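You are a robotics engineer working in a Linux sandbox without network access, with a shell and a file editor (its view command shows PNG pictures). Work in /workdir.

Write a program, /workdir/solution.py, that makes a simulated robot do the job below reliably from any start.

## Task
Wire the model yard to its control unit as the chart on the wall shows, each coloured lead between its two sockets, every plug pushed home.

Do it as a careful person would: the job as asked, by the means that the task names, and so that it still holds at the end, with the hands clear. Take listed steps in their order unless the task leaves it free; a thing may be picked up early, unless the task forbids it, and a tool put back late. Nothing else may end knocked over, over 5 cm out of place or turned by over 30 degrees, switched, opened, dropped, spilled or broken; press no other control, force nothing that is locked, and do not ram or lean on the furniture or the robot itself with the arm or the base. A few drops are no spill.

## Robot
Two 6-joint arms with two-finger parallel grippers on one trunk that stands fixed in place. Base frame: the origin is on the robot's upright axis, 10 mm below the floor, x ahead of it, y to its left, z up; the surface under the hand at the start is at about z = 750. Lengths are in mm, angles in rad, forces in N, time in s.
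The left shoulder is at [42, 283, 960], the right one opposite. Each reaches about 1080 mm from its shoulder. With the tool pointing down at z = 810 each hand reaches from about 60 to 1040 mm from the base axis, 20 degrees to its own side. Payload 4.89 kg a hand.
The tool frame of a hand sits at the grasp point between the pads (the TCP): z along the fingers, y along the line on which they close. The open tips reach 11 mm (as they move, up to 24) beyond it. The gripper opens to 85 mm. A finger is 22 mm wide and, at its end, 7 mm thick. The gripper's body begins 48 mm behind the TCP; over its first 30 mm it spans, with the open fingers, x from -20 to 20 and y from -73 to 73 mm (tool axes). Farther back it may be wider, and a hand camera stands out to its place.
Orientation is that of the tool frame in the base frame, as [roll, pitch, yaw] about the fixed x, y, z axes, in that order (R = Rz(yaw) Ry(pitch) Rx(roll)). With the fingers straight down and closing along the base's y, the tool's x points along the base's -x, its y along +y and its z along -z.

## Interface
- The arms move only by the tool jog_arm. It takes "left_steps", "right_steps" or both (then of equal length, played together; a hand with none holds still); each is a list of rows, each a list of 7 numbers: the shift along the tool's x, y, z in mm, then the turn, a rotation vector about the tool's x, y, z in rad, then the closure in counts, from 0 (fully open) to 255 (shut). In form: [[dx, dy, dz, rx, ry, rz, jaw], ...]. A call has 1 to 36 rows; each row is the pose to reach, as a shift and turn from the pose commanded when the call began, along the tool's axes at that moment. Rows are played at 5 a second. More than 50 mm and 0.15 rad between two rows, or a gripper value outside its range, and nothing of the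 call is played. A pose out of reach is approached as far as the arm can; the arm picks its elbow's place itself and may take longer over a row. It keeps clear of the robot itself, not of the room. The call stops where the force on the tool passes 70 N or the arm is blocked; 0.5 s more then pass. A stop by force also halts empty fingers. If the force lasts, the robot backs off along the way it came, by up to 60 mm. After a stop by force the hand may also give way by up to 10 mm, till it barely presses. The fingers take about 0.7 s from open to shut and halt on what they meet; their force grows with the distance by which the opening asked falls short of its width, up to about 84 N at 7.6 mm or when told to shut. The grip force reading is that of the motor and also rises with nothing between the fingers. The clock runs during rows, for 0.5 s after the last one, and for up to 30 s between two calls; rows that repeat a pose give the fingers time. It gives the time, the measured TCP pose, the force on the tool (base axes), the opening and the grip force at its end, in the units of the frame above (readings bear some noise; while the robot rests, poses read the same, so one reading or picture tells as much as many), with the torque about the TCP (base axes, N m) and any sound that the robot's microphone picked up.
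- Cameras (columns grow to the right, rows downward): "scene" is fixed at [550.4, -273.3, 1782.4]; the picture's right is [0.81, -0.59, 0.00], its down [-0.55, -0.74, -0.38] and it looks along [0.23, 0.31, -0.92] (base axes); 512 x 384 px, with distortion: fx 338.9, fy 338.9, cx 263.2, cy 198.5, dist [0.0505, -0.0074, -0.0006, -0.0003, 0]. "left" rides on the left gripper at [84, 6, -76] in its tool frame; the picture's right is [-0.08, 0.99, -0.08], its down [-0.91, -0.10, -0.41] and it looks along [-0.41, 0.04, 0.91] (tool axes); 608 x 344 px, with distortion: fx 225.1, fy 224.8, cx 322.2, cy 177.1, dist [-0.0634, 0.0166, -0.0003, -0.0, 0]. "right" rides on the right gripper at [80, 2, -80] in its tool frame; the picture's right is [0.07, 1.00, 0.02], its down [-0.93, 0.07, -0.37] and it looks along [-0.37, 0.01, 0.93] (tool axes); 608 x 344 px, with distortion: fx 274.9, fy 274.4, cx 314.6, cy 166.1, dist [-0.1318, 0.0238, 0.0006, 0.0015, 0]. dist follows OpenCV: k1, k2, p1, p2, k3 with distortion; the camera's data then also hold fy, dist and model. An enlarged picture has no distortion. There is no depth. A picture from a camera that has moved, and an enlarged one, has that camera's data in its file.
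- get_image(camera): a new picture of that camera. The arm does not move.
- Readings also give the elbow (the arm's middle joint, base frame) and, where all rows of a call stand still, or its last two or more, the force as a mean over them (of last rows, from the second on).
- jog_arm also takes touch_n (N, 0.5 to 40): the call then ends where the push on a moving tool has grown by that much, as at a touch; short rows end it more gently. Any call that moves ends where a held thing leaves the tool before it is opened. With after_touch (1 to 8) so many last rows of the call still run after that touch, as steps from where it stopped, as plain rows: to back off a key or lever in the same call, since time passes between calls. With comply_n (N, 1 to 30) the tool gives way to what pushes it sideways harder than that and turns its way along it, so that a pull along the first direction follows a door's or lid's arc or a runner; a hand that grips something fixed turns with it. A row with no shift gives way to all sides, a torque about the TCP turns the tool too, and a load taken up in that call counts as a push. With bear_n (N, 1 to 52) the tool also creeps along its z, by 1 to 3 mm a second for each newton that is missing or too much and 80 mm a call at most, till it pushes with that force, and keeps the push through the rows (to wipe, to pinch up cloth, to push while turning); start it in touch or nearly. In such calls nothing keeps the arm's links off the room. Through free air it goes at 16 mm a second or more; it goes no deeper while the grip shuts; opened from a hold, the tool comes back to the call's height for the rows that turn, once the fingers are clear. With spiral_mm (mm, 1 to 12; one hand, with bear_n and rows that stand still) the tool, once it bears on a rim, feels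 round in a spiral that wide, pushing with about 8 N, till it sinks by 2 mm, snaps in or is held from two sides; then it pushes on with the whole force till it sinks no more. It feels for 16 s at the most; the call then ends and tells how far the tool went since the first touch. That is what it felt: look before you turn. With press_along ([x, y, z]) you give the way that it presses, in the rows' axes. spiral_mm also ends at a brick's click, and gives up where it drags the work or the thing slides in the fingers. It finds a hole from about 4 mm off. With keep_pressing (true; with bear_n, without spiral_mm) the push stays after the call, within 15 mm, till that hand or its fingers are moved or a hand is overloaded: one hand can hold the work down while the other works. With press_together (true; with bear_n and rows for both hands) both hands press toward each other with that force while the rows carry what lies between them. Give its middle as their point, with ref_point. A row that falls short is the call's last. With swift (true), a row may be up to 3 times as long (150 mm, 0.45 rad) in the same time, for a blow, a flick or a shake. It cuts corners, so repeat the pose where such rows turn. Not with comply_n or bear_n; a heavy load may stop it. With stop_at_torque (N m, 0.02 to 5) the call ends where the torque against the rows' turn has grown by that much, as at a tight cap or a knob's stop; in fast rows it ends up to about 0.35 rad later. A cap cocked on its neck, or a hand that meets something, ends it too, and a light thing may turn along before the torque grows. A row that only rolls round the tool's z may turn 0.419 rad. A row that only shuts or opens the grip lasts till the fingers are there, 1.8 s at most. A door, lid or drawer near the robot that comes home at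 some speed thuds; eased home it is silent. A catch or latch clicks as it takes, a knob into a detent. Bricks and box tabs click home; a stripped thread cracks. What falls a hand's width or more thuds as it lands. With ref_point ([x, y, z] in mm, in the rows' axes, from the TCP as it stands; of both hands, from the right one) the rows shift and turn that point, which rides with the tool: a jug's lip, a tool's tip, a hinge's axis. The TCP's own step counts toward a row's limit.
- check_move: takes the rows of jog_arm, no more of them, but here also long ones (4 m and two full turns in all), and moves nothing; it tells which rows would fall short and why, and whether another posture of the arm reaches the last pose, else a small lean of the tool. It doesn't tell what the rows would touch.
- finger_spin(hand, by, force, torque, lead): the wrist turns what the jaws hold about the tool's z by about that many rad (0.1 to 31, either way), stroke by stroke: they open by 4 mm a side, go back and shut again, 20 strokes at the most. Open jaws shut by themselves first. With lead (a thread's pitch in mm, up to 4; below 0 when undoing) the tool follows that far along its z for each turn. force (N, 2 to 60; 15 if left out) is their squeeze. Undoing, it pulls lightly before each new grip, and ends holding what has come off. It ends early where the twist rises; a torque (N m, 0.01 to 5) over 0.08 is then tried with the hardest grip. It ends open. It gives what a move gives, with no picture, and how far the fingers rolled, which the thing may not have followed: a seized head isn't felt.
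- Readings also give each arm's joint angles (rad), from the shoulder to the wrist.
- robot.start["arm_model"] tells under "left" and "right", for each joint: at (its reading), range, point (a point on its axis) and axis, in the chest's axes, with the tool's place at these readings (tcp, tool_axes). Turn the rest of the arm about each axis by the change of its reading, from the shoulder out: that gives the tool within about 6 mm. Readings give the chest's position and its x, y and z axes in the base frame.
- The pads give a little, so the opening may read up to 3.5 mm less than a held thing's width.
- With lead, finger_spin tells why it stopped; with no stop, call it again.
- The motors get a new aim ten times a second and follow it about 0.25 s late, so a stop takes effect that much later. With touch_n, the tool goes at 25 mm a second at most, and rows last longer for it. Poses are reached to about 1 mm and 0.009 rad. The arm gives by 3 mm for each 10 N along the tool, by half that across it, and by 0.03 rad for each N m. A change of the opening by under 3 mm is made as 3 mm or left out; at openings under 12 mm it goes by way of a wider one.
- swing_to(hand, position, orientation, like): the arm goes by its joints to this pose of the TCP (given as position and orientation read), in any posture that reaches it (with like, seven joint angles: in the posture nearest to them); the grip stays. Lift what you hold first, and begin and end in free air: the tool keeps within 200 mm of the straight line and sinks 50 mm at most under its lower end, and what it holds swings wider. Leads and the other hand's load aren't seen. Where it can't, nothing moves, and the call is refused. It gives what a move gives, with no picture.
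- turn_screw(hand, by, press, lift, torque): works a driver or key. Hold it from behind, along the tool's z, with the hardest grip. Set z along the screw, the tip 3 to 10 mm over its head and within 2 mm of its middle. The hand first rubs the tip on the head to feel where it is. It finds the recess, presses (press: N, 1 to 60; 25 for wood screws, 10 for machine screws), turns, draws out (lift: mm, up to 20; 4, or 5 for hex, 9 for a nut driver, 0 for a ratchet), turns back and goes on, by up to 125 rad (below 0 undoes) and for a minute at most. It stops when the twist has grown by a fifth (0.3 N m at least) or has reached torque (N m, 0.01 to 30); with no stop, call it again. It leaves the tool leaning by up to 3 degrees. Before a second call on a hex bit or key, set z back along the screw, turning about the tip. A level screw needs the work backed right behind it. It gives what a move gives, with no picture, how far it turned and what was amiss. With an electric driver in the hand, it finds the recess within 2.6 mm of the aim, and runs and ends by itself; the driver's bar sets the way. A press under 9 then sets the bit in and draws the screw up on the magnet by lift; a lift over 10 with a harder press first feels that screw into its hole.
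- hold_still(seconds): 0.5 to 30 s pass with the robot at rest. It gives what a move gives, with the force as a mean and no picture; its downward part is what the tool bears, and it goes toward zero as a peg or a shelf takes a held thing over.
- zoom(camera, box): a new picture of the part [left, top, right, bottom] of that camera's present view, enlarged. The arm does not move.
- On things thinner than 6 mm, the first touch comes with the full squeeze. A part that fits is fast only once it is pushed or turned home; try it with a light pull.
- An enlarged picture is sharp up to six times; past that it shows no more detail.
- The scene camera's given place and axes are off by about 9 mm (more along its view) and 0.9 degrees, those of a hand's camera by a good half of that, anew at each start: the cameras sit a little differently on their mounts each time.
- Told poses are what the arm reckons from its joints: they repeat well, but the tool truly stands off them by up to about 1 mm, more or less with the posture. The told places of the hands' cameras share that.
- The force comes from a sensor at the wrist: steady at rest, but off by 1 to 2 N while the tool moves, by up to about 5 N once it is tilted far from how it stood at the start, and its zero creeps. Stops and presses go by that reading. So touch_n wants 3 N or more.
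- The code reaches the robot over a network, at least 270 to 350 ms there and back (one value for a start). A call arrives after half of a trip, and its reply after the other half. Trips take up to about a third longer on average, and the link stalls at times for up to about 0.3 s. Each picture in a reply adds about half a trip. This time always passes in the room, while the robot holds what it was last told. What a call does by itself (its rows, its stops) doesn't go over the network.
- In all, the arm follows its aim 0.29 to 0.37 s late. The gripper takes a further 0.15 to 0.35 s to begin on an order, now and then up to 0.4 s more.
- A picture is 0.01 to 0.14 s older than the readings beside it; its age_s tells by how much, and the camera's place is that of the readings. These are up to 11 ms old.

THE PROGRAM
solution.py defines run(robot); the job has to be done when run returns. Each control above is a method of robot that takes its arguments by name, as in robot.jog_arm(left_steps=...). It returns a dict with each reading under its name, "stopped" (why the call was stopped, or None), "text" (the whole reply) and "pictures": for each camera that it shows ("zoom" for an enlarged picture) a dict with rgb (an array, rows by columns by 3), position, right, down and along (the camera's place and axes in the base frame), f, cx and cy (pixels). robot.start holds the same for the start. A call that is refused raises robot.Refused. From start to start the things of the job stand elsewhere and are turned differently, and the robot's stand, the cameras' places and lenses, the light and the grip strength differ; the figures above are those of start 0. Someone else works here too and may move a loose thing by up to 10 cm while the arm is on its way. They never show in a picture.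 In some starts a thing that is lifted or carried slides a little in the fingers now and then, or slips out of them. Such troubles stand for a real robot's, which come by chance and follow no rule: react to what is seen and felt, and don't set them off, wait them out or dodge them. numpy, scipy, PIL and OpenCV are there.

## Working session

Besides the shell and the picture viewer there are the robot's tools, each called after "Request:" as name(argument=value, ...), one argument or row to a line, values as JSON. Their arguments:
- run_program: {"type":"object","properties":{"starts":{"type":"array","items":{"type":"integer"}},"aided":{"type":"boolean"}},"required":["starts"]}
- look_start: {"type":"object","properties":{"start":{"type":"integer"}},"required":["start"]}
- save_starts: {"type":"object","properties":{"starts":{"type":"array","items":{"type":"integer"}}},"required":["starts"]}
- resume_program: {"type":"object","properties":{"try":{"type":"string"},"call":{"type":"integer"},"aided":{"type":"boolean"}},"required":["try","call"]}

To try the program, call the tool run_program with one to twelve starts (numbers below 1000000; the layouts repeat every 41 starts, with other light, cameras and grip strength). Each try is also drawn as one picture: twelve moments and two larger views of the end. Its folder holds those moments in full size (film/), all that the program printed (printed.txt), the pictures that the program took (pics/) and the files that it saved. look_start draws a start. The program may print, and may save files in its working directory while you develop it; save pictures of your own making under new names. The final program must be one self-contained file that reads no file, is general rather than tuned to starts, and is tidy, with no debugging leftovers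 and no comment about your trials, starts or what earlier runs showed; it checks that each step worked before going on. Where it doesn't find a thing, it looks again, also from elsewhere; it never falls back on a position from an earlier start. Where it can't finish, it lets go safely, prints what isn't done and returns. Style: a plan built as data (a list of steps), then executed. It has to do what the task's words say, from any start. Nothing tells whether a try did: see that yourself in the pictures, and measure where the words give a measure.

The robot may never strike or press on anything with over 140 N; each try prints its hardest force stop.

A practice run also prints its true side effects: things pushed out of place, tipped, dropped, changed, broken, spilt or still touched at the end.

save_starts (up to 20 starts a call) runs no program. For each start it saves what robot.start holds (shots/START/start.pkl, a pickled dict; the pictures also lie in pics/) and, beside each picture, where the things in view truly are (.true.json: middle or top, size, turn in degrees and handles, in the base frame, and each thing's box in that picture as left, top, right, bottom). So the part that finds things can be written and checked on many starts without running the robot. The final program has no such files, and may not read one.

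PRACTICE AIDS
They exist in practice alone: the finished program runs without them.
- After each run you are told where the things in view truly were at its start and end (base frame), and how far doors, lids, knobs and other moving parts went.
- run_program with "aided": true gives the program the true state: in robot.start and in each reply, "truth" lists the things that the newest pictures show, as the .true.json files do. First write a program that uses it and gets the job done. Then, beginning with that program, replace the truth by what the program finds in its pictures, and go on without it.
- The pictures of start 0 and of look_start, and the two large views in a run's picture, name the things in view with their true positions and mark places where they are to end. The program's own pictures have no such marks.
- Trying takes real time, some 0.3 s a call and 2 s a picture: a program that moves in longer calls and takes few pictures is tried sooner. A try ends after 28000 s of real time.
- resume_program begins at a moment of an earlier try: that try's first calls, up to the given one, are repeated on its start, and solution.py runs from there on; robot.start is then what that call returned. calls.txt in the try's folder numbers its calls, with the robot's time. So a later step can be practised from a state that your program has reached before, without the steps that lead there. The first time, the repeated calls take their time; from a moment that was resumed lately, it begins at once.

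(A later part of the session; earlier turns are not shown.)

View /workdir/view/scenes.png

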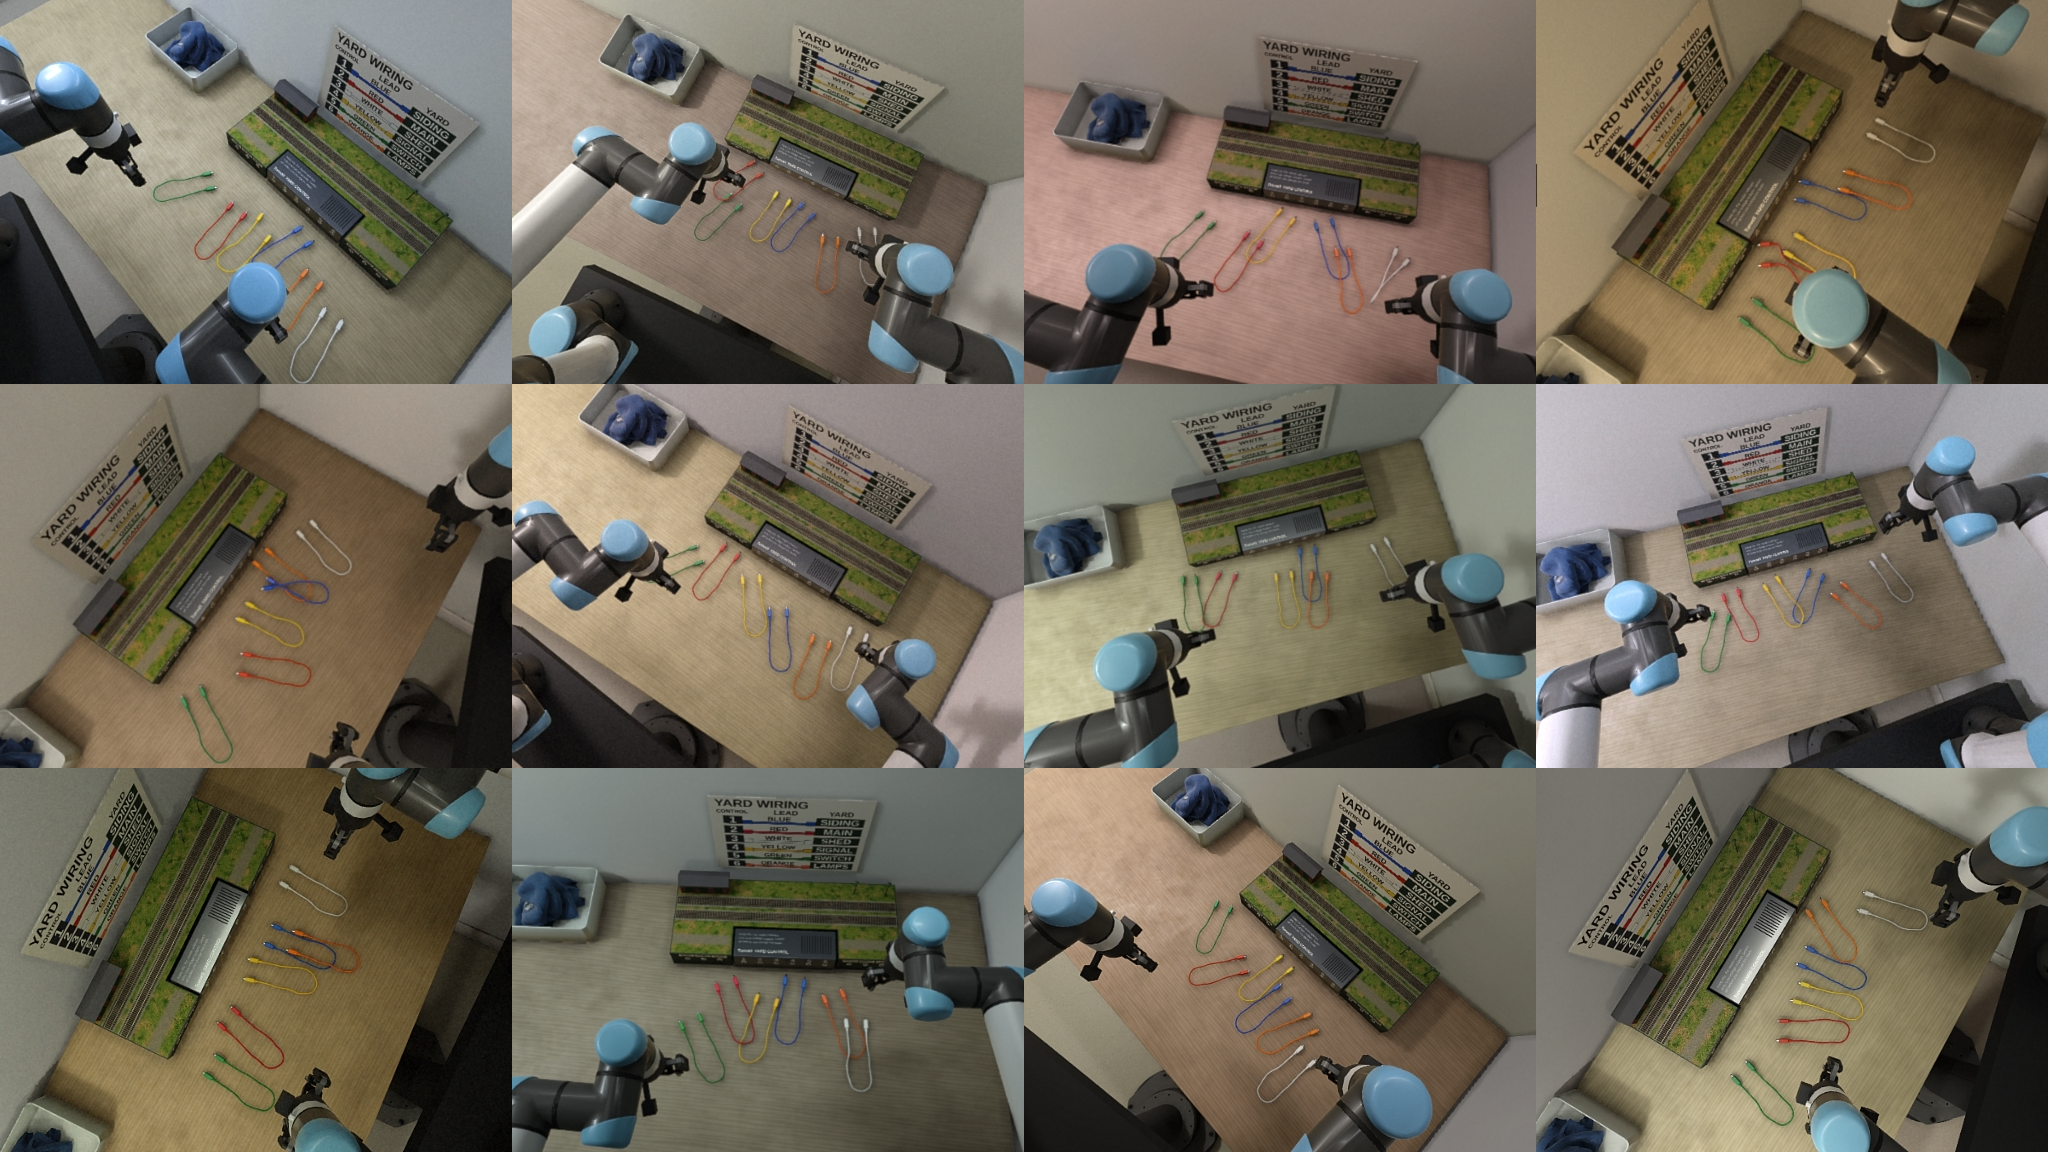

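```bash
cd /workdir; python3 -c "
import json
for s in range(12):
    seen={}
    for c in ['scene','left','right']:
        for t in json.load(open(f'shots/{s}/pics/000_{c}.true.json'))['things']:
            seen[(t['name'],tuple(t['centre']))]=t
    print('start',s)
    for k,t in sorted(seen.items(), key=lambda kv:-kv[0][1][1]):
        if 'lead' not in t['name']: print('  ',t['name'],t['centre'],t.get('size'),t.get('yaw'),t.get('tilt'),t.get('foot_top_z'), [k for k in t if k not in ('name','centre','size','yaw','tilt','foot_top_z','box')])
"; python3 -c "
import cv2, numpy as np
ims=[cv2.imread(f'shots/{i}/pics/000_{c}.png') for i in range(6) for c in ['left','right']]
print([i.shape for i in ims])
m=np.vstack([np.hstack(ims[i*3:i*3+3]) for i in range(4)])
cv2.imwrite('view/hands.png',m)
"; for s in 0 1 2 3 4 5 6 7 8 9 10 11; do cat shots/$s/pics/000_left.json; echo;  cat shots/$s/pics/000_right.json; echo; done
```

```text
start 0
   green plug [695.0, 267.0, 756.0] [12.0, 12.0, 47.0] -112.0 90 [750.0, 762.0] []
   green plug [675.0, 215.0, 756.0] [12.0, 12.0, 47.0] -112.0 90 [750.0, 762.0] []
   red plug [692.0, 124.0, 756.0] [12.0, 12.0, 47.0] -74.0 90 [750.0, 762.0] []
   red plug [708.0, 71.0, 756.0] [12.0, 12.0, 47.0] -74.0 90 [750.0, 762.0] []
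   yellow plug [748.0, 36.0, 756.0] [12.0, 12.0, 47.0] -71.0 90 [750.0, 762.0] []
   yellow plug [725.0, -37.0, 756.0] [12.0, 12.0, 47.0] -76.0 90 [750.0, 762.0] []
   blue plug [821.0, -68.0, 756.0] [12.0, 12.0, 47.0] -93.0 90 [750.0, 762.0] []
   blue plug [818.0, -125.0, 756.0] [12.0, 12.0, 47.0] -96.0 90 [750.0, 762.0] []
   orange plug [751.0, -188.0, 756.0] [12.0, 12.0, 47.0] -77.0 90 [750.0, 762.0] []
   orange plug [764.0, -243.0, 756.0] [12.0, 12.0, 47.0] -77.0 90 [750.0, 762.0] []
start 1
   green plug [584.0, 218.0, 752.0] [11.0, 11.0, 45.0] -111.0 90 [747.0, 758.0] []
   red plug [736.0, 193.0, 752.0] [11.0, 11.0, 45.0] -122.0 90 [747.0, 758.0] []
   green plug [564.0, 166.0, 752.0] [11.0, 11.0, 45.0] -111.0 90 [747.0, 758.0] []
   red plug [706.0, 146.0, 752.0] [11.0, 11.0, 45.0] -122.0 90 [747.0, 758.0] []
   yellow plug [664.0, 59.0, 752.0] [11.0, 11.0, 45.0] -97.0 90 [747.0, 758.0] []
   yellow plug [658.0, 3.0, 752.0] [11.0, 11.0, 45.0] -98.0 90 [747.0, 758.0] []
   blue plug [666.0, -44.0, 752.0] [11.0, 11.0, 45.0] -109.0 90 [747.0, 758.0] []
   blue plug [647.0, -97.0, 752.0] [11.0, 11.0, 45.0] -109.0 90 [747.0, 758.0] []
   orange plug [585.0, -165.0, 752.0] [11.0, 11.0, 45.0] -74.0 90 [747.0, 758.0] []
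   orange plug [601.0, -219.0, 752.0] [11.0, 11.0, 45.0] -74.0 90 [747.0, 758.0] []
start 2
   green plug [841.0, 163.0, 752.0] [12.0, 12.0, 46.0] -133.0 90 [746.0, 757.0] []
   green plug [803.0, 122.0, 752.0] [12.0, 12.0, 46.0] -133.0 90 [746.0, 757.0] []
   red plug [765.0, 7.0, 752.0] [12.0, 12.0, 46.0] -126.0 90 [746.0, 757.0] []
   red plug [732.0, -39.0, 752.0] [12.0, 12.0, 46.0] -127.0 88 [745.0, 759.0] []
   yellow plug [841.0, -102.0, 752.0] [12.0, 12.0, 46.0] -129.0 90 [746.0, 757.0] []
   yellow plug [805.0, -146.0, 752.0] [12.0, 12.0, 46.0] -129.0 90 [746.0, 757.0] []
   blue plug [786.0, -225.0, 752.0] [12.0, 12.0, 46.0] -77.0 90 [746.0, 757.0] []
   blue plug [799.0, -280.0, 752.0] [12.0, 12.0, 46.0] -77.0 90 [746.0, 757.0] []
   orange plug [695.0, -284.0, 752.0] [12.0, 12.0, 46.0] -84.0 89 [746.0, 758.0] []
   orange plug [695.0, -325.0, 752.0] [12.0, 12.0, 46.0] -82.0 90 [746.0, 757.0] []
start 3
   green plug [741.0, 313.0, 743.0] [12.0, 12.0, 47.0] -97.0 90 [737.0, 749.0] []
   green plug [734.0, 257.0, 743.0] [12.0, 12.0, 47.0] -97.0 90 [737.0, 749.0] []
   red plug [764.0, 164.0, 743.0] [12.0, 12.0, 47.0] -59.0 90 [737.0, 749.0] []
   red plug [792.0, 116.0, 743.0] [12.0, 12.0, 47.0] -59.0 90 [737.0, 749.0] []
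   yellow plug [723.0, 111.0, 743.0] [12.0, 12.0, 47.0] -92.0 90 [737.0, 749.0] []
   yellow plug [721.0, 55.0, 743.0] [12.0, 12.0, 47.0] -92.0 90 [737.0, 749.0] []
   blue plug [766.0, -39.0, 743.0] [12.0, 12.0, 47.0] -76.0 90 [737.0, 749.0] []
   blue plug [779.0, -93.0, 743.0] [12.0, 12.0, 47.0] -76.0 90 [737.0, 749.0] []
   orange plug [669.0, -123.0, 743.0] [12.0, 12.0, 47.0] -80.0 90 [737.0, 749.0] []
   orange plug [679.0, -179.0, 743.0] [12.0, 12.0, 47.0] -80.0 90 [737.0, 749.0] []
start 4
   green plug [886.0, 120.0, 743.0] [11.0, 11.0, 45.0] -132.0 90 [737.0, 749.0] []
   green plug [849.0, 78.0, 743.0] [11.0, 11.0, 45.0] -132.0 90 [737.0, 749.0] []
   red plug [757.0, -2.0, 743.0] [11.0, 11.0, 45.0] -82.0 90 [737.0, 749.0] []
   red plug [765.0, -57.0, 743.0] [11.0, 11.0, 45.0] -82.0 90 [737.0, 749.0] []
   yellow plug [813.0, -145.0, 743.0] [11.0, 11.0, 45.0] -94.0 90 [737.0, 749.0] []
   yellow plug [803.0, -197.0, 743.0] [11.0, 11.0, 45.0] -99.0 90 [737.0, 749.0] []
   blue plug [769.0, -264.0, 746.0] [11.0, 11.0, 45.0] 115.0 87 [737.0, 755.0] []
   blue plug [766.0, -288.0, 745.0] [11.0, 11.0, 45.0] 77.0 92 [737.0, 754.0] []
   orange plug [825.0, -324.0, 743.0] [11.0, 11.0, 45.0] -113.0 90 [737.0, 749.0] []
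   orange plug [802.0, -375.0, 743.0] [11.0, 11.0, 45.0] -113.0 90 [737.0, 749.0] []
start 5
   green plug [696.0, 276.0, 752.0] [11.0, 11.0, 45.0] -121.0 90 [746.0, 758.0] []
   green plug [667.0, 228.0, 752.0] [11.0, 11.0, 45.0] -121.0 90 [746.0, 758.0] []
   red plug [756.0, 196.0, 752.0] [11.0, 11.0, 45.0] -88.0 90 [746.0, 758.0] []
   red plug [757.0, 140.0, 752.0] [11.0, 11.0, 45.0] -88.0 90 [746.0, 758.0] []
   yellow plug [705.0, 76.0, 752.0] [11.0, 11.0, 45.0] -48.0 90 [746.0, 758.0] []
   yellow plug [743.0, 34.0, 752.0] [11.0, 11.0, 45.0] -48.0 90 [746.0, 758.0] []
   blue plug [671.0, -58.0, 752.0] [11.0, 11.0, 45.0] -52.0 90 [746.0, 758.0] []
   blue plug [705.0, -102.0, 752.0] [11.0, 11.0, 45.0] -52.0 90 [746.0, 758.0] []
   orange plug [684.0, -216.0, 752.0] [11.0, 11.0, 45.0] -74.0 90 [746.0, 758.0] []
   orange plug [700.0, -270.0, 752.0] [11.0, 11.0, 45.0] -74.0 90 [746.0, 758.0] []
start 6
   green plug [826.0, 347.0, 743.0] [11.0, 11.0, 45.0] -101.0 90 [737.0, 748.0] []
   green plug [813.0, 303.0, 743.0] [11.0, 11.0, 45.0] -94.0 90 [737.0, 748.0] []
   red plug [805.0, 223.0, 743.0] [11.0, 11.0, 45.0] -129.0 90 [737.0, 748.0] []
   red plug [784.0, 168.0, 743.0] [11.0, 11.0, 45.0] -125.0 90 [737.0, 748.0] []
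   yellow plug [742.0, 24.0, 743.0] [11.0, 11.0, 45.0] -98.0 90 [737.0, 748.0] []
   yellow plug [735.0, -31.0, 743.0] [11.0, 11.0, 45.0] -98.0 90 [737.0, 748.0] []
   blue plug [808.0, -84.0, 743.0] [11.0, 11.0, 45.0] -101.0 90 [737.0, 748.0] []
   orange plug [711.0, -99.0, 743.0] [11.0, 11.0, 45.0] -109.0 89 [737.0, 749.0] []
   blue plug [798.0, -139.0, 743.0] [11.0, 11.0, 45.0] -101.0 90 [737.0, 748.0] []
   orange plug [693.0, -153.0, 743.0] [11.0, 11.0, 45.0] -108.0 90 [737.0, 748.0] []
start 7
   green plug [689.0, 287.0, 741.0] [12.0, 12.0, 46.0] -118.0 90 [735.0, 747.0] []
   green plug [662.0, 237.0, 741.0] [12.0, 12.0, 46.0] -118.0 90 [735.0, 747.0] []
   red plug [740.0, 233.0, 741.0] [12.0, 12.0, 46.0] -89.0 90 [735.0, 747.0] []
   red plug [741.0, 177.0, 741.0] [12.0, 12.0, 46.0] -89.0 90 [735.0, 747.0] []
   yellow plug [726.0, 79.0, 741.0] [12.0, 12.0, 46.0] -75.0 90 [735.0, 747.0] []
   yellow plug [742.0, 25.0, 741.0] [12.0, 12.0, 46.0] -75.0 90 [735.0, 747.0] []
   blue plug [727.0, -89.0, 741.0] [12.0, 12.0, 46.0] -129.0 90 [735.0, 747.0] []
   blue plug [691.0, -132.0, 741.0] [12.0, 12.0, 46.0] -129.0 90 [735.0, 747.0] []
   orange plug [611.0, -152.0, 741.0] [12.0, 12.0, 46.0] -61.0 90 [735.0, 747.0] []
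   orange plug [638.0, -201.0, 741.0] [12.0, 12.0, 46.0] -61.0 90 [735.0, 747.0] []
start 8
   green plug [708.0, 283.0, 746.0] [11.0, 11.0, 45.0] -94.0 90 [741.0, 752.0] []
   green plug [704.0, 227.0, 746.0] [11.0, 11.0, 45.0] -94.0 90 [741.0, 752.0] []
   red plug [741.0, 151.0, 746.0] [11.0, 11.0, 45.0] -103.0 90 [741.0, 752.0] []
   red plug [728.0, 96.0, 746.0] [11.0, 11.0, 45.0] -103.0 90 [741.0, 752.0] []
   yellow plug [736.0, 2.0, 746.0] [11.0, 11.0, 45.0] -74.0 90 [741.0, 752.0] []
   yellow plug [752.0, -52.0, 746.0] [11.0, 11.0, 45.0] -74.0 90 [741.0, 752.0] []
   blue plug [734.0, -109.0, 746.0] [11.0, 11.0, 45.0] -85.0 90 [741.0, 752.0] []
   orange plug [668.0, -124.0, 746.0] [11.0, 11.0, 45.0] -80.0 90 [741.0, 752.0] []
   blue plug [739.0, -164.0, 746.0] [11.0, 11.0, 45.0] -85.0 90 [741.0, 752.0] []
   orange plug [678.0, -179.0, 746.0] [11.0, 11.0, 45.0] -80.0 90 [741.0, 752.0] []
start 9
   green plug [728.0, 124.0, 754.0] [11.0, 11.0, 45.0] -74.0 90 [748.0, 760.0] []
   green plug [744.0, 70.0, 754.0] [11.0, 11.0, 45.0] -74.0 90 [748.0, 760.0] []
   red plug [826.0, 10.0, 754.0] [11.0, 11.0, 45.0] -81.0 90 [748.0, 760.0] []
   red plug [836.0, -46.0, 754.0] [11.0, 11.0, 45.0] -80.0 90 [748.0, 760.0] []
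   yellow plug [772.0, -98.0, 755.0] [11.0, 11.0, 45.0] -117.0 88 [748.0, 761.0] []
   yellow plug [748.0, -151.0, 754.0] [11.0, 11.0, 45.0] -117.0 90 [748.0, 760.0] []
   blue plug [812.0, -189.0, 754.0] [11.0, 11.0, 45.0] -110.0 90 [748.0, 760.0] []
   blue plug [793.0, -242.0, 754.0] [11.0, 11.0, 45.0] -110.0 90 [748.0, 760.0] []
   orange plug [734.0, -292.0, 754.0] [11.0, 11.0, 45.0] -81.0 90 [748.0, 760.0] []
   orange plug [743.0, -347.0, 754.0] [11.0, 11.0, 45.0] -81.0 90 [748.0, 760.0] []
start 10
   green plug [854.0, 211.0, 740.0] [11.0, 11.0, 44.0] -79.0 90 [735.0, 746.0] []
   green plug [865.0, 156.0, 740.0] [11.0, 11.0, 44.0] -79.0 90 [735.0, 746.0] []
   red plug [741.0, 20.0, 740.0] [11.0, 11.0, 44.0] -131.0 90 [735.0, 746.0] []
   red plug [704.0, -22.0, 740.0] [11.0, 11.0, 44.0] -131.0 90 [735.0, 746.0] []
   yellow plug [812.0, -91.0, 740.0] [11.0, 11.0, 44.0] -107.0 90 [735.0, 746.0] []
   blue plug [724.0, -143.0, 740.0] [11.0, 11.0, 44.0] -109.0 90 [735.0, 746.0] []
   yellow plug [796.0, -145.0, 740.0] [11.0, 11.0, 44.0] -107.0 90 [735.0, 746.0] []
   blue plug [706.0, -196.0, 740.0] [11.0, 11.0, 44.0] -109.0 90 [735.0, 746.0] []
   orange plug [701.0, -274.0, 740.0] [11.0, 11.0, 44.0] -122.0 90 [735.0, 746.0] []
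   orange plug [671.0, -322.0, 740.0] [11.0, 11.0, 44.0] -122.0 90 [735.0, 746.0] []
start 11
   green plug [794.0, 191.0, 738.0] [12.0, 12.0, 47.0] -116.0 90 [732.0, 744.0] []
   green plug [769.0, 140.0, 738.0] [12.0, 12.0, 47.0] -116.0 90 [732.0, 744.0] []
   red plug [704.0, 42.0, 738.0] [12.0, 12.0, 47.0] -71.0 90 [732.0, 744.0] []
   red plug [722.0, -11.0, 738.0] [12.0, 12.0, 47.0] -71.0 90 [732.0, 744.0] []
   yellow plug [704.0, -76.0, 738.0] [12.0, 12.0, 47.0] -84.0 90 [732.0, 744.0] []
   yellow plug [699.0, -130.0, 738.0] [12.0, 12.0, 47.0] -88.0 90 [732.0, 744.0] []
   blue plug [725.0, -179.0, 738.0] [12.0, 12.0, 47.0] -93.0 90 [732.0, 744.0] []
   blue plug [718.0, -234.0, 738.0] [12.0, 12.0, 47.0] -99.0 90 [732.0, 744.0] []
   orange plug [757.0, -334.0, 738.0] [12.0, 12.0, 47.0] -127.0 90 [732.0, 744.0] []
   orange plug [723.0, -379.0, 738.0] [12.0, 12.0, 47.0] -127.0 90 [732.0, 744.0] []
[(344, 608, 3), (344, 608, 3), (344, 608, 3), (344, 608, 3), (344, 608, 3), (344, 608, 3), (344, 608, 3), (344, 608, 3), (344, 608, 3), (344, 608, 3), (344, 608, 3), (344, 608, 3)]
{"position": [429.7, 229.7, 1147.3], "right": [0.0763, 0.9939, 0.0787], "down": [0.9083, -0.1018, 0.4059], "along": [0.4114, 0.0405, -0.9105], "f": 225.1, "cx": 322.2, "cy": 177.1, "fy": 224.8, "dist": [-0.0634, 0.0166, -0.0003, -0.0, 0], "model": "radial", "age_s": 0.025}
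{"position": [493.9, -210.5, 1132.2], "right": [-0.066, 0.9977, -0.0153], "down": [0.9271, 0.067, 0.3686], "along": [0.3687, 0.0102, -0.9295], "f": 274.9, "cx": 314.6, "cy": 166.1, "fy": 274.4, "dist": [-0.1318, 0.0238, 0.0006, 0.0015, 0], "model": "radial", "age_s": 0.052}
{"position": [531.9, 189.4, 1139.4], "right": [0.0011, 0.9991, -0.0426], "down": [0.9247, 0.0152, 0.3803], "along": [0.3805, -0.0399, -0.9239], "f": 245.8, "cx": 306.3, "cy": 168.5, "fy": 245.3, "dist": [-0.1039, 0.0199, -0.0013, -0.0006, 0], "model": "radial", "age_s": 0.039}
{"position": [497.1, -241.7, 1167.7], "right": [-0.0083, 0.9989, 0.0469], "down": [0.9282, -0.0098, 0.3722], "along": [0.3722, 0.0466, -0.927], "f": 267.5, "cx": 287.8, "cy": 169.7, "fy": 268.0, "dist": [-0.1113, 0.0192, -0.0005, 0.0012, 0], "model": "radial", "age_s": 0.032}
{"position": [467.6, 96.3, 1156.2], "right": [0.0649, 0.9973, -0.0341], "down": [0.917, -0.0462, 0.3961], "along": [0.3935, -0.0569, -0.9175], "f": 221.9, "cx": 298.0, "cy": 167.6, "fy": 222.1, "dist": [-0.1094, 0.0333, 0.0017, 0.0004, 0], "model": "radial", "age_s": 0.094}
{"position": [428.2, -395.5, 1105.0], "right": [0.0083, 0.9992, -0.0383], "down": [0.9315, 0.0061, 0.3635], "along": [0.3635, -0.0387, -0.9308], "f": 243.3, "cx": 317.2, "cy": 171.4, "fy": 242.9, "dist": [-0.0914, 0.0346, 0.0002, 0.0007, 0], "model": "radial", "age_s": 0.096}
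{"position": [505.9, 211.4, 1175.6], "right": [-0.0631, 0.9974, -0.0364], "down": [0.8928, 0.0728, 0.4446], "along": [0.446, -0.0045, -0.895], "f": 257.6, "cx": 322.2, "cy": 173.2, "fy": 257.8, "dist": [-0.061, 0.0051, -0.0009, -0.0021, 0], "model": "radial", "age_s": 0.033}
{"position": [593.2, -283.3, 1120.8], "right": [-0.0203, 0.9994, 0.03], "down": [0.9197, 0.0069, 0.3927], "along": [0.3921, 0.0356, -0.9192], "f": 218.9, "cx": 302.0, "cy": 173.7, "fy": 218.9, "dist": [-0.0806, 0.0148, -0.0012, 0.0004, 0], "model": "radial", "age_s": 0.034}
{"position": [467.0, 108.8, 1169.2], "right": [-0.0507, 0.9987, 0.0041], "down": [0.8938, 0.0436, 0.4462], "along": [0.4455, 0.0263, -0.8949], "f": 236.5, "cx": 303.1, "cy": 169.1, "fy": 236.3, "dist": [-0.0628, 0.012, -0.0021, -0.002, 0], "model": "radial", "age_s": 0.029}
{"position": [372.8, -414.5, 1162.4], "right": [0.0843, 0.9955, 0.0417], "down": [0.9159, -0.094, 0.3903], "along": [0.3925, 0.0053, -0.9198], "f": 216.7, "cx": 295.0, "cy": 181.0, "fy": 216.5, "dist": [-0.1176, 0.0495, -0.0011, 0.0013, 0], "model": "radial", "age_s": 0.042}
{"position": [449.3, 182.5, 1185.1], "right": [-0.0103, 0.9975, -0.0697], "down": [0.8715, 0.0431, 0.4884], "along": [0.4901, -0.0558, -0.8699], "f": 249.6, "cx": 315.2, "cy": 167.6, "fy": 249.5, "dist": [-0.1102, 0.028, 0.0007, -0.0007, 0], "model": "radial", "age_s": 0.021}
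{"position": [606.2, -374.6, 1097.3], "right": [-0.1086, 0.9941, 0.0079], "down": [0.8867, 0.0933, 0.4528], "along": [0.4494, 0.0563, -0.8915], "f": 220.9, "cx": 305.7, "cy": 171.1, "fy": 221.3, "dist": [-0.0913, 0.0294, -0.0016, -0.0004, 0], "model": "radial", "age_s": 0.035}
{"position": [536.1, 258.4, 1181.2], "right": [-0.0538, 0.9967, -0.0619], "down": [0.916, 0.0739, 0.3944], "along": [0.3976, -0.0355, -0.9168], "f": 244.8, "cx": 312.6, "cy": 174.2, "fy": 244.9, "dist": [-0.0661, 0.0149, -0.0003, 0.0008, 0], "model": "radial", "age_s": 0.094}
{"position": [501.2, -268.1, 1169.8], "right": [-0.105, 0.9942, 0.0198], "down": [0.9156, 0.0889, 0.3921], "along": [0.3882, 0.0593, -0.9197], "f": 260.0, "cx": 318.1, "cy": 182.3, "fy": 260.6, "dist": [-0.1332, 0.0281, -0.0008, -0.0002, 0], "model": "radial", "age_s": 0.097}
{"position": [546.8, 303.2, 1086.0], "right": [-0.0115, 0.9981, 0.0591], "down": [0.9122, -0.0137, 0.4095], "along": [0.4096, 0.0587, -0.9103], "f": 261.1, "cx": 311.8, "cy": 164.6, "fy": 260.8, "dist": [-0.0781, 0.0065, 0.0008, 0.0002, 0], "model": "radial", "age_s": 0.081}
{"position": [602.8, -332.6, 1145.8], "right": [-0.0489, 0.9956, -0.0802], "down": [0.8795, 0.081, 0.469], "along": [0.4735, -0.0475, -0.8796], "f": 223.3, "cx": 307.8, "cy": 176.3, "fy": 223.5, "dist": [-0.0951, 0.0483, -0.0003, -0.0004, 0], "model": "radial", "age_s": 0.104}
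{"position": [451.6, 179.3, 1133.3], "right": [0.0173, 0.9979, -0.0626], "down": [0.9275, 0.0074, 0.3738], "along": [0.3735, -0.0645, -0.9254], "f": 205.0, "cx": 316.8, "cy": 169.0, "fy": 205.1, "dist": [-0.1258, 0.0393, -0.0012, -0.0014, 0], "model": "radial", "age_s": 0.026}
{"position": [619.9, -336.6, 1123.7], "right": [0.0494, 0.9986, -0.0226], "down": [0.9213, -0.0368, 0.3872], "along": [0.3858, -0.0399, -0.9217], "f": 227.7, "cx": 306.6, "cy": 166.9, "fy": 228.4, "dist": [-0.0694, 0.0158, -0.0018, 0.0006, 0], "model": "radial", "age_s": 0.044}
{"position": [463.2, 152.1, 1126.2], "right": [0.0241, 0.999, -0.0381], "down": [0.9319, -0.0087, 0.3628], "along": [0.362, -0.0443, -0.9311], "f": 256.7, "cx": 309.0, "cy": 174.5, "fy": 256.1, "dist": [-0.123, 0.0129, 0.001, -0.0001, 0], "model": "radial", "age_s": 0.016}
{"position": [578.8, -392.5, 1115.7], "right": [-0.0049, 0.9997, 0.0234], "down": [0.8638, -0.0076, 0.5038], "along": [0.5039, 0.0227, -0.8635], "f": 248.9, "cx": 285.8, "cy": 162.6, "fy": 248.7, "dist": [-0.0947, 0.0346, 0.0022, 0.0008, 0], "model": "radial", "age_s": 0.044}
{"position": [458.0, 149.7, 1124.4], "right": [-0.0127, 0.9999, -0.0092], "down": [0.9133, 0.0153, 0.4069], "along": [0.407, -0.0032, -0.9134], "f": 251.2, "cx": 314.0, "cy": 163.7, "fy": 251.8, "dist": [-0.1085, 0.0414, -0.001, 0.0009, 0], "model": "radial", "age_s": 0.106}
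{"position": [495.0, -407.1, 1165.7], "right": [0.0022, 0.9987, -0.0519], "down": [0.8747, 0.0232, 0.484], "along": [0.4846, -0.0464, -0.8735], "f": 239.2, "cx": 303.2, "cy": 181.5, "fy": 239.8, "dist": [-0.0902, 0.0402, 0.0009, -0.0004, 0], "model": "radial", "age_s": 0.106}
{"position": [521.3, 82.5, 1093.7], "right": [0.0452, 0.9944, 0.0963], "down": [0.865, -0.0871, 0.4942], "along": [0.4998, 0.0611, -0.864], "f": 239.9, "cx": 301.7, "cy": 178.9, "fy": 240.1, "dist": [-0.0775, 0.0179, -0.0007, -0.0015, 0], "model": "radial", "age_s": 0.038}
{"position": [419.7, -366.0, 1141.2], "right": [-0.025, 0.9996, -0.014], "down": [0.8726, 0.0286, 0.4876], "along": [0.4878, -0.0, -0.873], "f": 273.4, "cx": 293.5, "cy": 177.9, "fy": 272.8, "dist": [-0.0694, 0.0016, 0.0008, -0.0012, 0], "model": "radial", "age_s": 0.028}
```

View /workdir/view/hands.png

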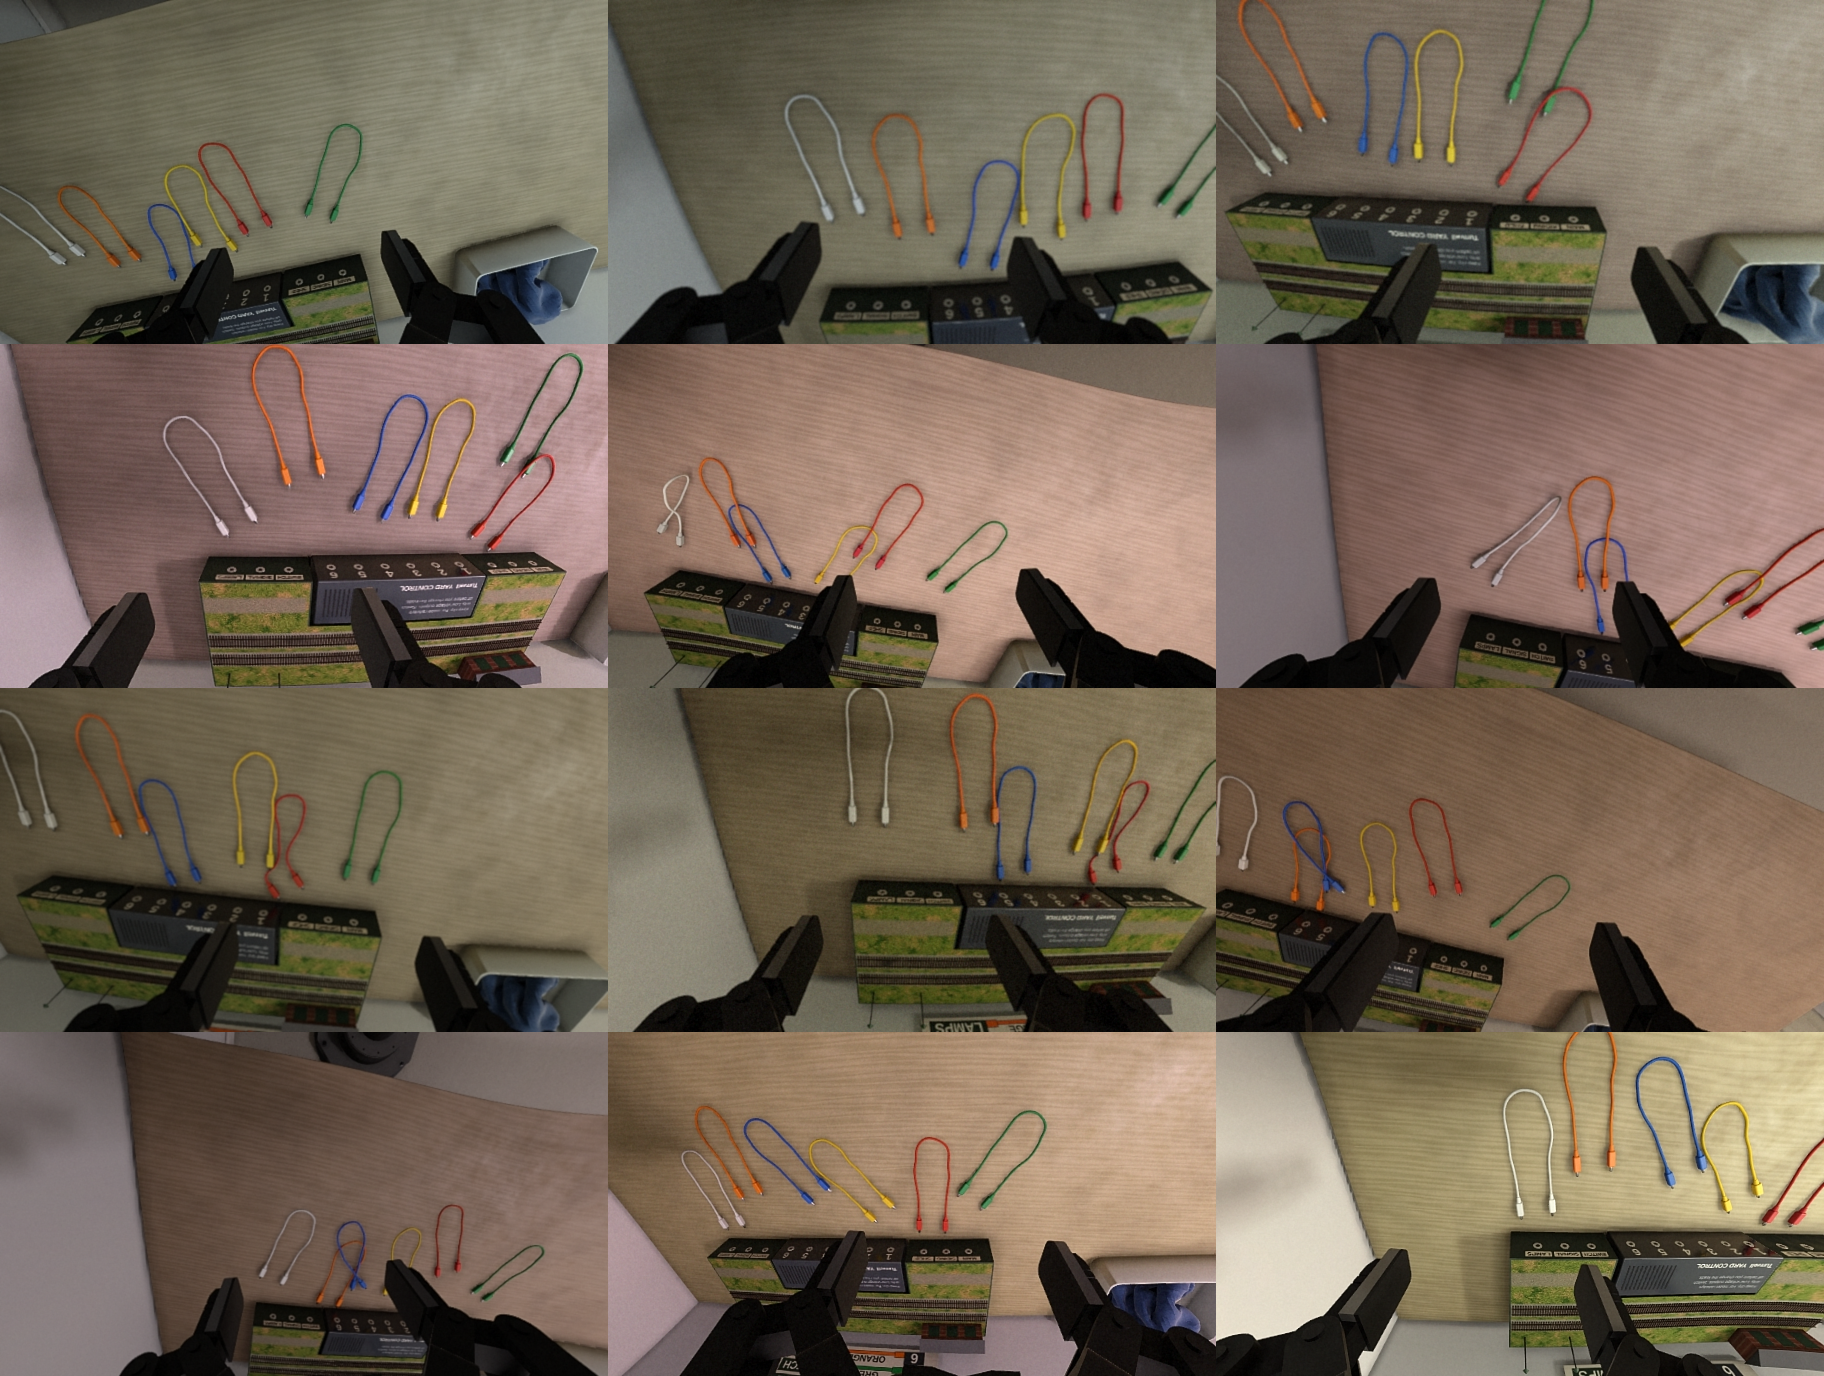

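```bash
cd /workdir; cat > solution.py <<'EOF'
import numpy as np, pickle, time
from scipy.spatial.transform import Rotation as Rot
DOWN=np.array([[-1,0,0],[0,1,0],[0,0,-1.]])
def toolR(yaw=0,pitch=0):
    return Rot.from_euler('z',yaw).as_matrix()@Rot.from_euler('y',-pitch).as_matrix()@DOWN
class B:
    def __init__(s,robot):
        s.r=robot; s.last=robot.start; s.log=[]
    def pose(s,h):
        return np.array(s.last[h+'_position']),Rot.from_euler('xyz',s.last[h+'_orientation']).as_matrix()
    def move(s,h,p,R,jaw=0,**kw):
        p0,R0=s.pose(h)
        d=R0.T@(np.array(p)-p0); w=Rot.from_matrix(R0.T@R).as_rotvec()
        n=int(max(np.linalg.norm(d)/30,np.linalg.norm(w)/0.1))+1
        rows=[list(d*k/n)+list(w*k/n)+[jaw] for k in range(1,n+1)]
        t=time.time()
        s.last=s.r.jog_arm(**{h+'_steps':rows},**kw)
        print('move',time.time()-t,p,s.last[h+'_position'],s.last['stopped'],list(s.last['pictures']))
    def pic(s,c,box=None):
        t=time.time()
        r=s.r.get_image(camera=c) if box is None else s.r.zoom(camera=c,box=box)
        print('pic',time.time()-t,list(r.keys()),{k:{a:(b if a!='rgb' else b.shape) for a,b in v.items()} for k,v in r['pictures'].items()})
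        s.log.append(r)
        return r
def run(robot):
    b=B(robot)
    print(robot.start.get('truth'))
    b.pic('scene',[310,20,490,190])
    b.move('left',[514,400,1071],toolR())
    print(b.last['text'])
    b.move('right',[780,-130,900],toolR(0,0.5))
    r=b.pic('right')
    print(r['text'])
    r=b.pic('right',[150,60,450,230])
    print(r['text'])
    b.pic('right',[0,60,300,230])
    b.pic('right',[308,60,608,230])
    b.pic('right',[250,110,350,210])
    b.move('right',[760,-215,830],toolR(0,0))
    b.pic('right')
    b.pic('right',[200,120,430,250])
    b.move('right',[760,-215,830],toolR(0,0),jaw=200)
    print(b.last['text'])
    b.pic('right')
    b.move('right',[750,-130,1000],toolR(0,1.1))
    b.pic('right')
    pickle.dump(b.log,open('log.pkl','wb'))
EOF
```

```text
(no output)
```

Request:
run_program(
  starts=[0],
  aided=true,
)

```text
start 0: the program ran to its end; ended at 17 s after 15 calls; force stops 0; side effects: none; picture: runs/003_start0/film.png
truly, at the start (base frame, mm): green lead middle [583.0, 282.0, 752.0]; green plug middle [695.0, 267.0, 756.0], turned -112.0 degrees; green plug middle [675.0, 215.0, 756.0], turned -112.0 degrees; red lead middle [594.0, 66.0, 752.0]; red plug middle [692.0, 124.0, 756.0], turned -74.0 degrees; red plug middle [708.0, 71.0, 756.0], turned -74.0 degrees; yellow lead middle [630.0, -17.0, 752.0]; yellow plug middle [748.0, 36.0, 756.0], turned -71.0 degrees; yellow plug middle [725.0, -37.0, 756.0], turned -76.0 degrees; blue lead middle [710.0, -90.0, 752.0]; blue plug middle [821.0, -68.0, 756.0], turned -93.0 degrees; blue plug middle [818.0, -125.0, 756.0], turned -96.0 degrees; orange lead middle [650.0, -241.0, 752.0]; orange plug middle [751.0, -188.0, 756.0], turned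 -77.0 degrees; orange plug middle [764.0, -243.0, 756.0], turned -77.0 degrees; white lead middle [629.0, -368.0, 752.0]
truly, at the end (base frame, mm): green lead middle [583.0, 282.0, 752.0]; green plug middle [695.0, 267.0, 756.0], turned -112.0 degrees; green plug middle [675.0, 215.0, 756.0], turned -112.0 degrees; red lead middle [594.0, 66.0, 752.0]; red plug middle [692.0, 124.0, 756.0], turned -74.0 degrees; red plug middle [708.0, 71.0, 756.0], turned -74.0 degrees; yellow lead middle [630.0, -17.0, 752.0]; yellow plug middle [748.0, 36.0, 756.0], turned -71.0 degrees; yellow plug middle [725.0, -37.0, 756.0], turned -76.0 degrees; blue lead middle [710.0, -90.0, 752.0]; blue plug middle [821.0, -68.0, 756.0], turned -93.0 degrees; blue plug middle [818.0, -125.0, 756.0], turned -96.0 degrees; orange lead middle [650.0, -241.0, 752.0]; orange plug middle [751.0, -188.0, 756.0], turned -77.0 degrees; orange plug middle [764.0, -243.0, 756.0], turned -77.0 degrees; white lead middle [629.0, -368.0, 752.0]
'right': {'position': array([ 680.4, -214.1,  910. ]), 'right': array([-0.0709,  0.9974, -0.0144]), 'down': array([0.927 , 0.0712, 0.3681]), 'along': array([ 0.3682,  0.0127, -0.9297]), 'f': 274.9, 'cx': 314.6, 'cy': 166.1, 'fy': 274.4, 'dist': array([-0.1318,  0.0238,  0.0006,  0.0015,  0.    ]), 'model': 'radial', 'age_s': 0.02, 'rgb': (344, 608, 3)}}
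pic 0.6552493572235107 ['stopped', 'text', '2.55 times; it has an f, cx and cy of its own', 'truth', 'pictures'] {'zoom': {'position': array([ 680.3, -214. ,  909.9]), 'right': array([-0.071 ,  0.9973, -0.0148]), 'down': array([0.9269, 0.0714, 0.3683]), 'along': array([ 0.3684,  0.0124, -0.9296]), 'f': 700.9, 'cx': 303.5, 'cy': 122.1, 'age_s': 0.027, 'rgb': (346, 608, 3)}}
move 1.4498121738433838 [760, -215, 830] [759.9, -215.6, 829.2] None []
time: 12.4
left_position: [512.9, 399.9, 1071.2]
left_orientation: [-3.14, 0.0, -3.141]
left_ft_force: [0.6, -0.3, 0.4]
left_moment: [0.04, 0.08, 0.0]
left_grip_width: 85.1
left_finger_force: 0.0
left_joint angles: [-0.257, -0.124, 0.0, 1.871, 1.747, 1.569, -0.257]
left_elbow: [11.1, 400.0, 1381.9]
right_position: [759.9, -215.6, 829.2]
right_orientation: [-3.136, -0.002, -3.138]
right_ft_force: [0.7, 0.4, -0.1]
right_moment: [-0.06, 0.11, 0.01]
right_grip_width: 18.5
right_finger_force: 0.1
right_joint angles: [0.101, 0.73, 0.0, 1.391, 2.119, 1.576, 0.098]
right_elbow: [341.0, -384.8, 1277.1]
right joints allow a turn about the tool's z of: [2.967, -3.142]
chest position: [-0.0, 0.1, 960.1]
chest axes: [[1.0, 0.0, 0.0], [0.0, 1.0, 0.0], [0.0, 0.0, 1.0]]
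pic 0.5993874073028564 ['stopped', 'text', 'taken', 'truth', 'pictures'] {'right': {'position': array([ 679.5, -213.6,  909.5]), 'right': array([-0.0708,  0.9972, -0.0203]), 'down': array([0.9283, 0.0733, 0.3646]), 'along': array([ 0.365,  0.007, -0.931]), 'f': 274.9, 'cx': 314.6, 'cy': 166.1, 'fy': 274.4, 'dist': array([-0.1318,  0.0238,  0.0006,  0.0015,  0.    ]), 'model': 'radial', 'age_s': 0.042, 'rgb': (344, 608, 3)}}
move 2.481797218322754 [750, -130, 1000] [749.8, -130.3, 1000.4] None []
pic 1.0431098937988281 ['stopped', 'text', 'taken', 'truth', 'pictures'] {'right': {'position': array([ 641.9, -127.9,  964.7]), 'right': array([-0.0151,  0.998 , -0.0608]), 'down': array([0.0954, 0.062 , 0.9935]), 'along': array([ 0.9953,  0.0092, -0.0962]), 'f': 274.9, 'cx': 314.6, 'cy': 166.1, 'fy': 274.4, 'dist': array([-0.1318,  0.0238,  0.0006,  0.0015,  0.    ]), 'model': 'radial', 'age_s': 0.05, 'rgb': (344, 608, 3)}}
```

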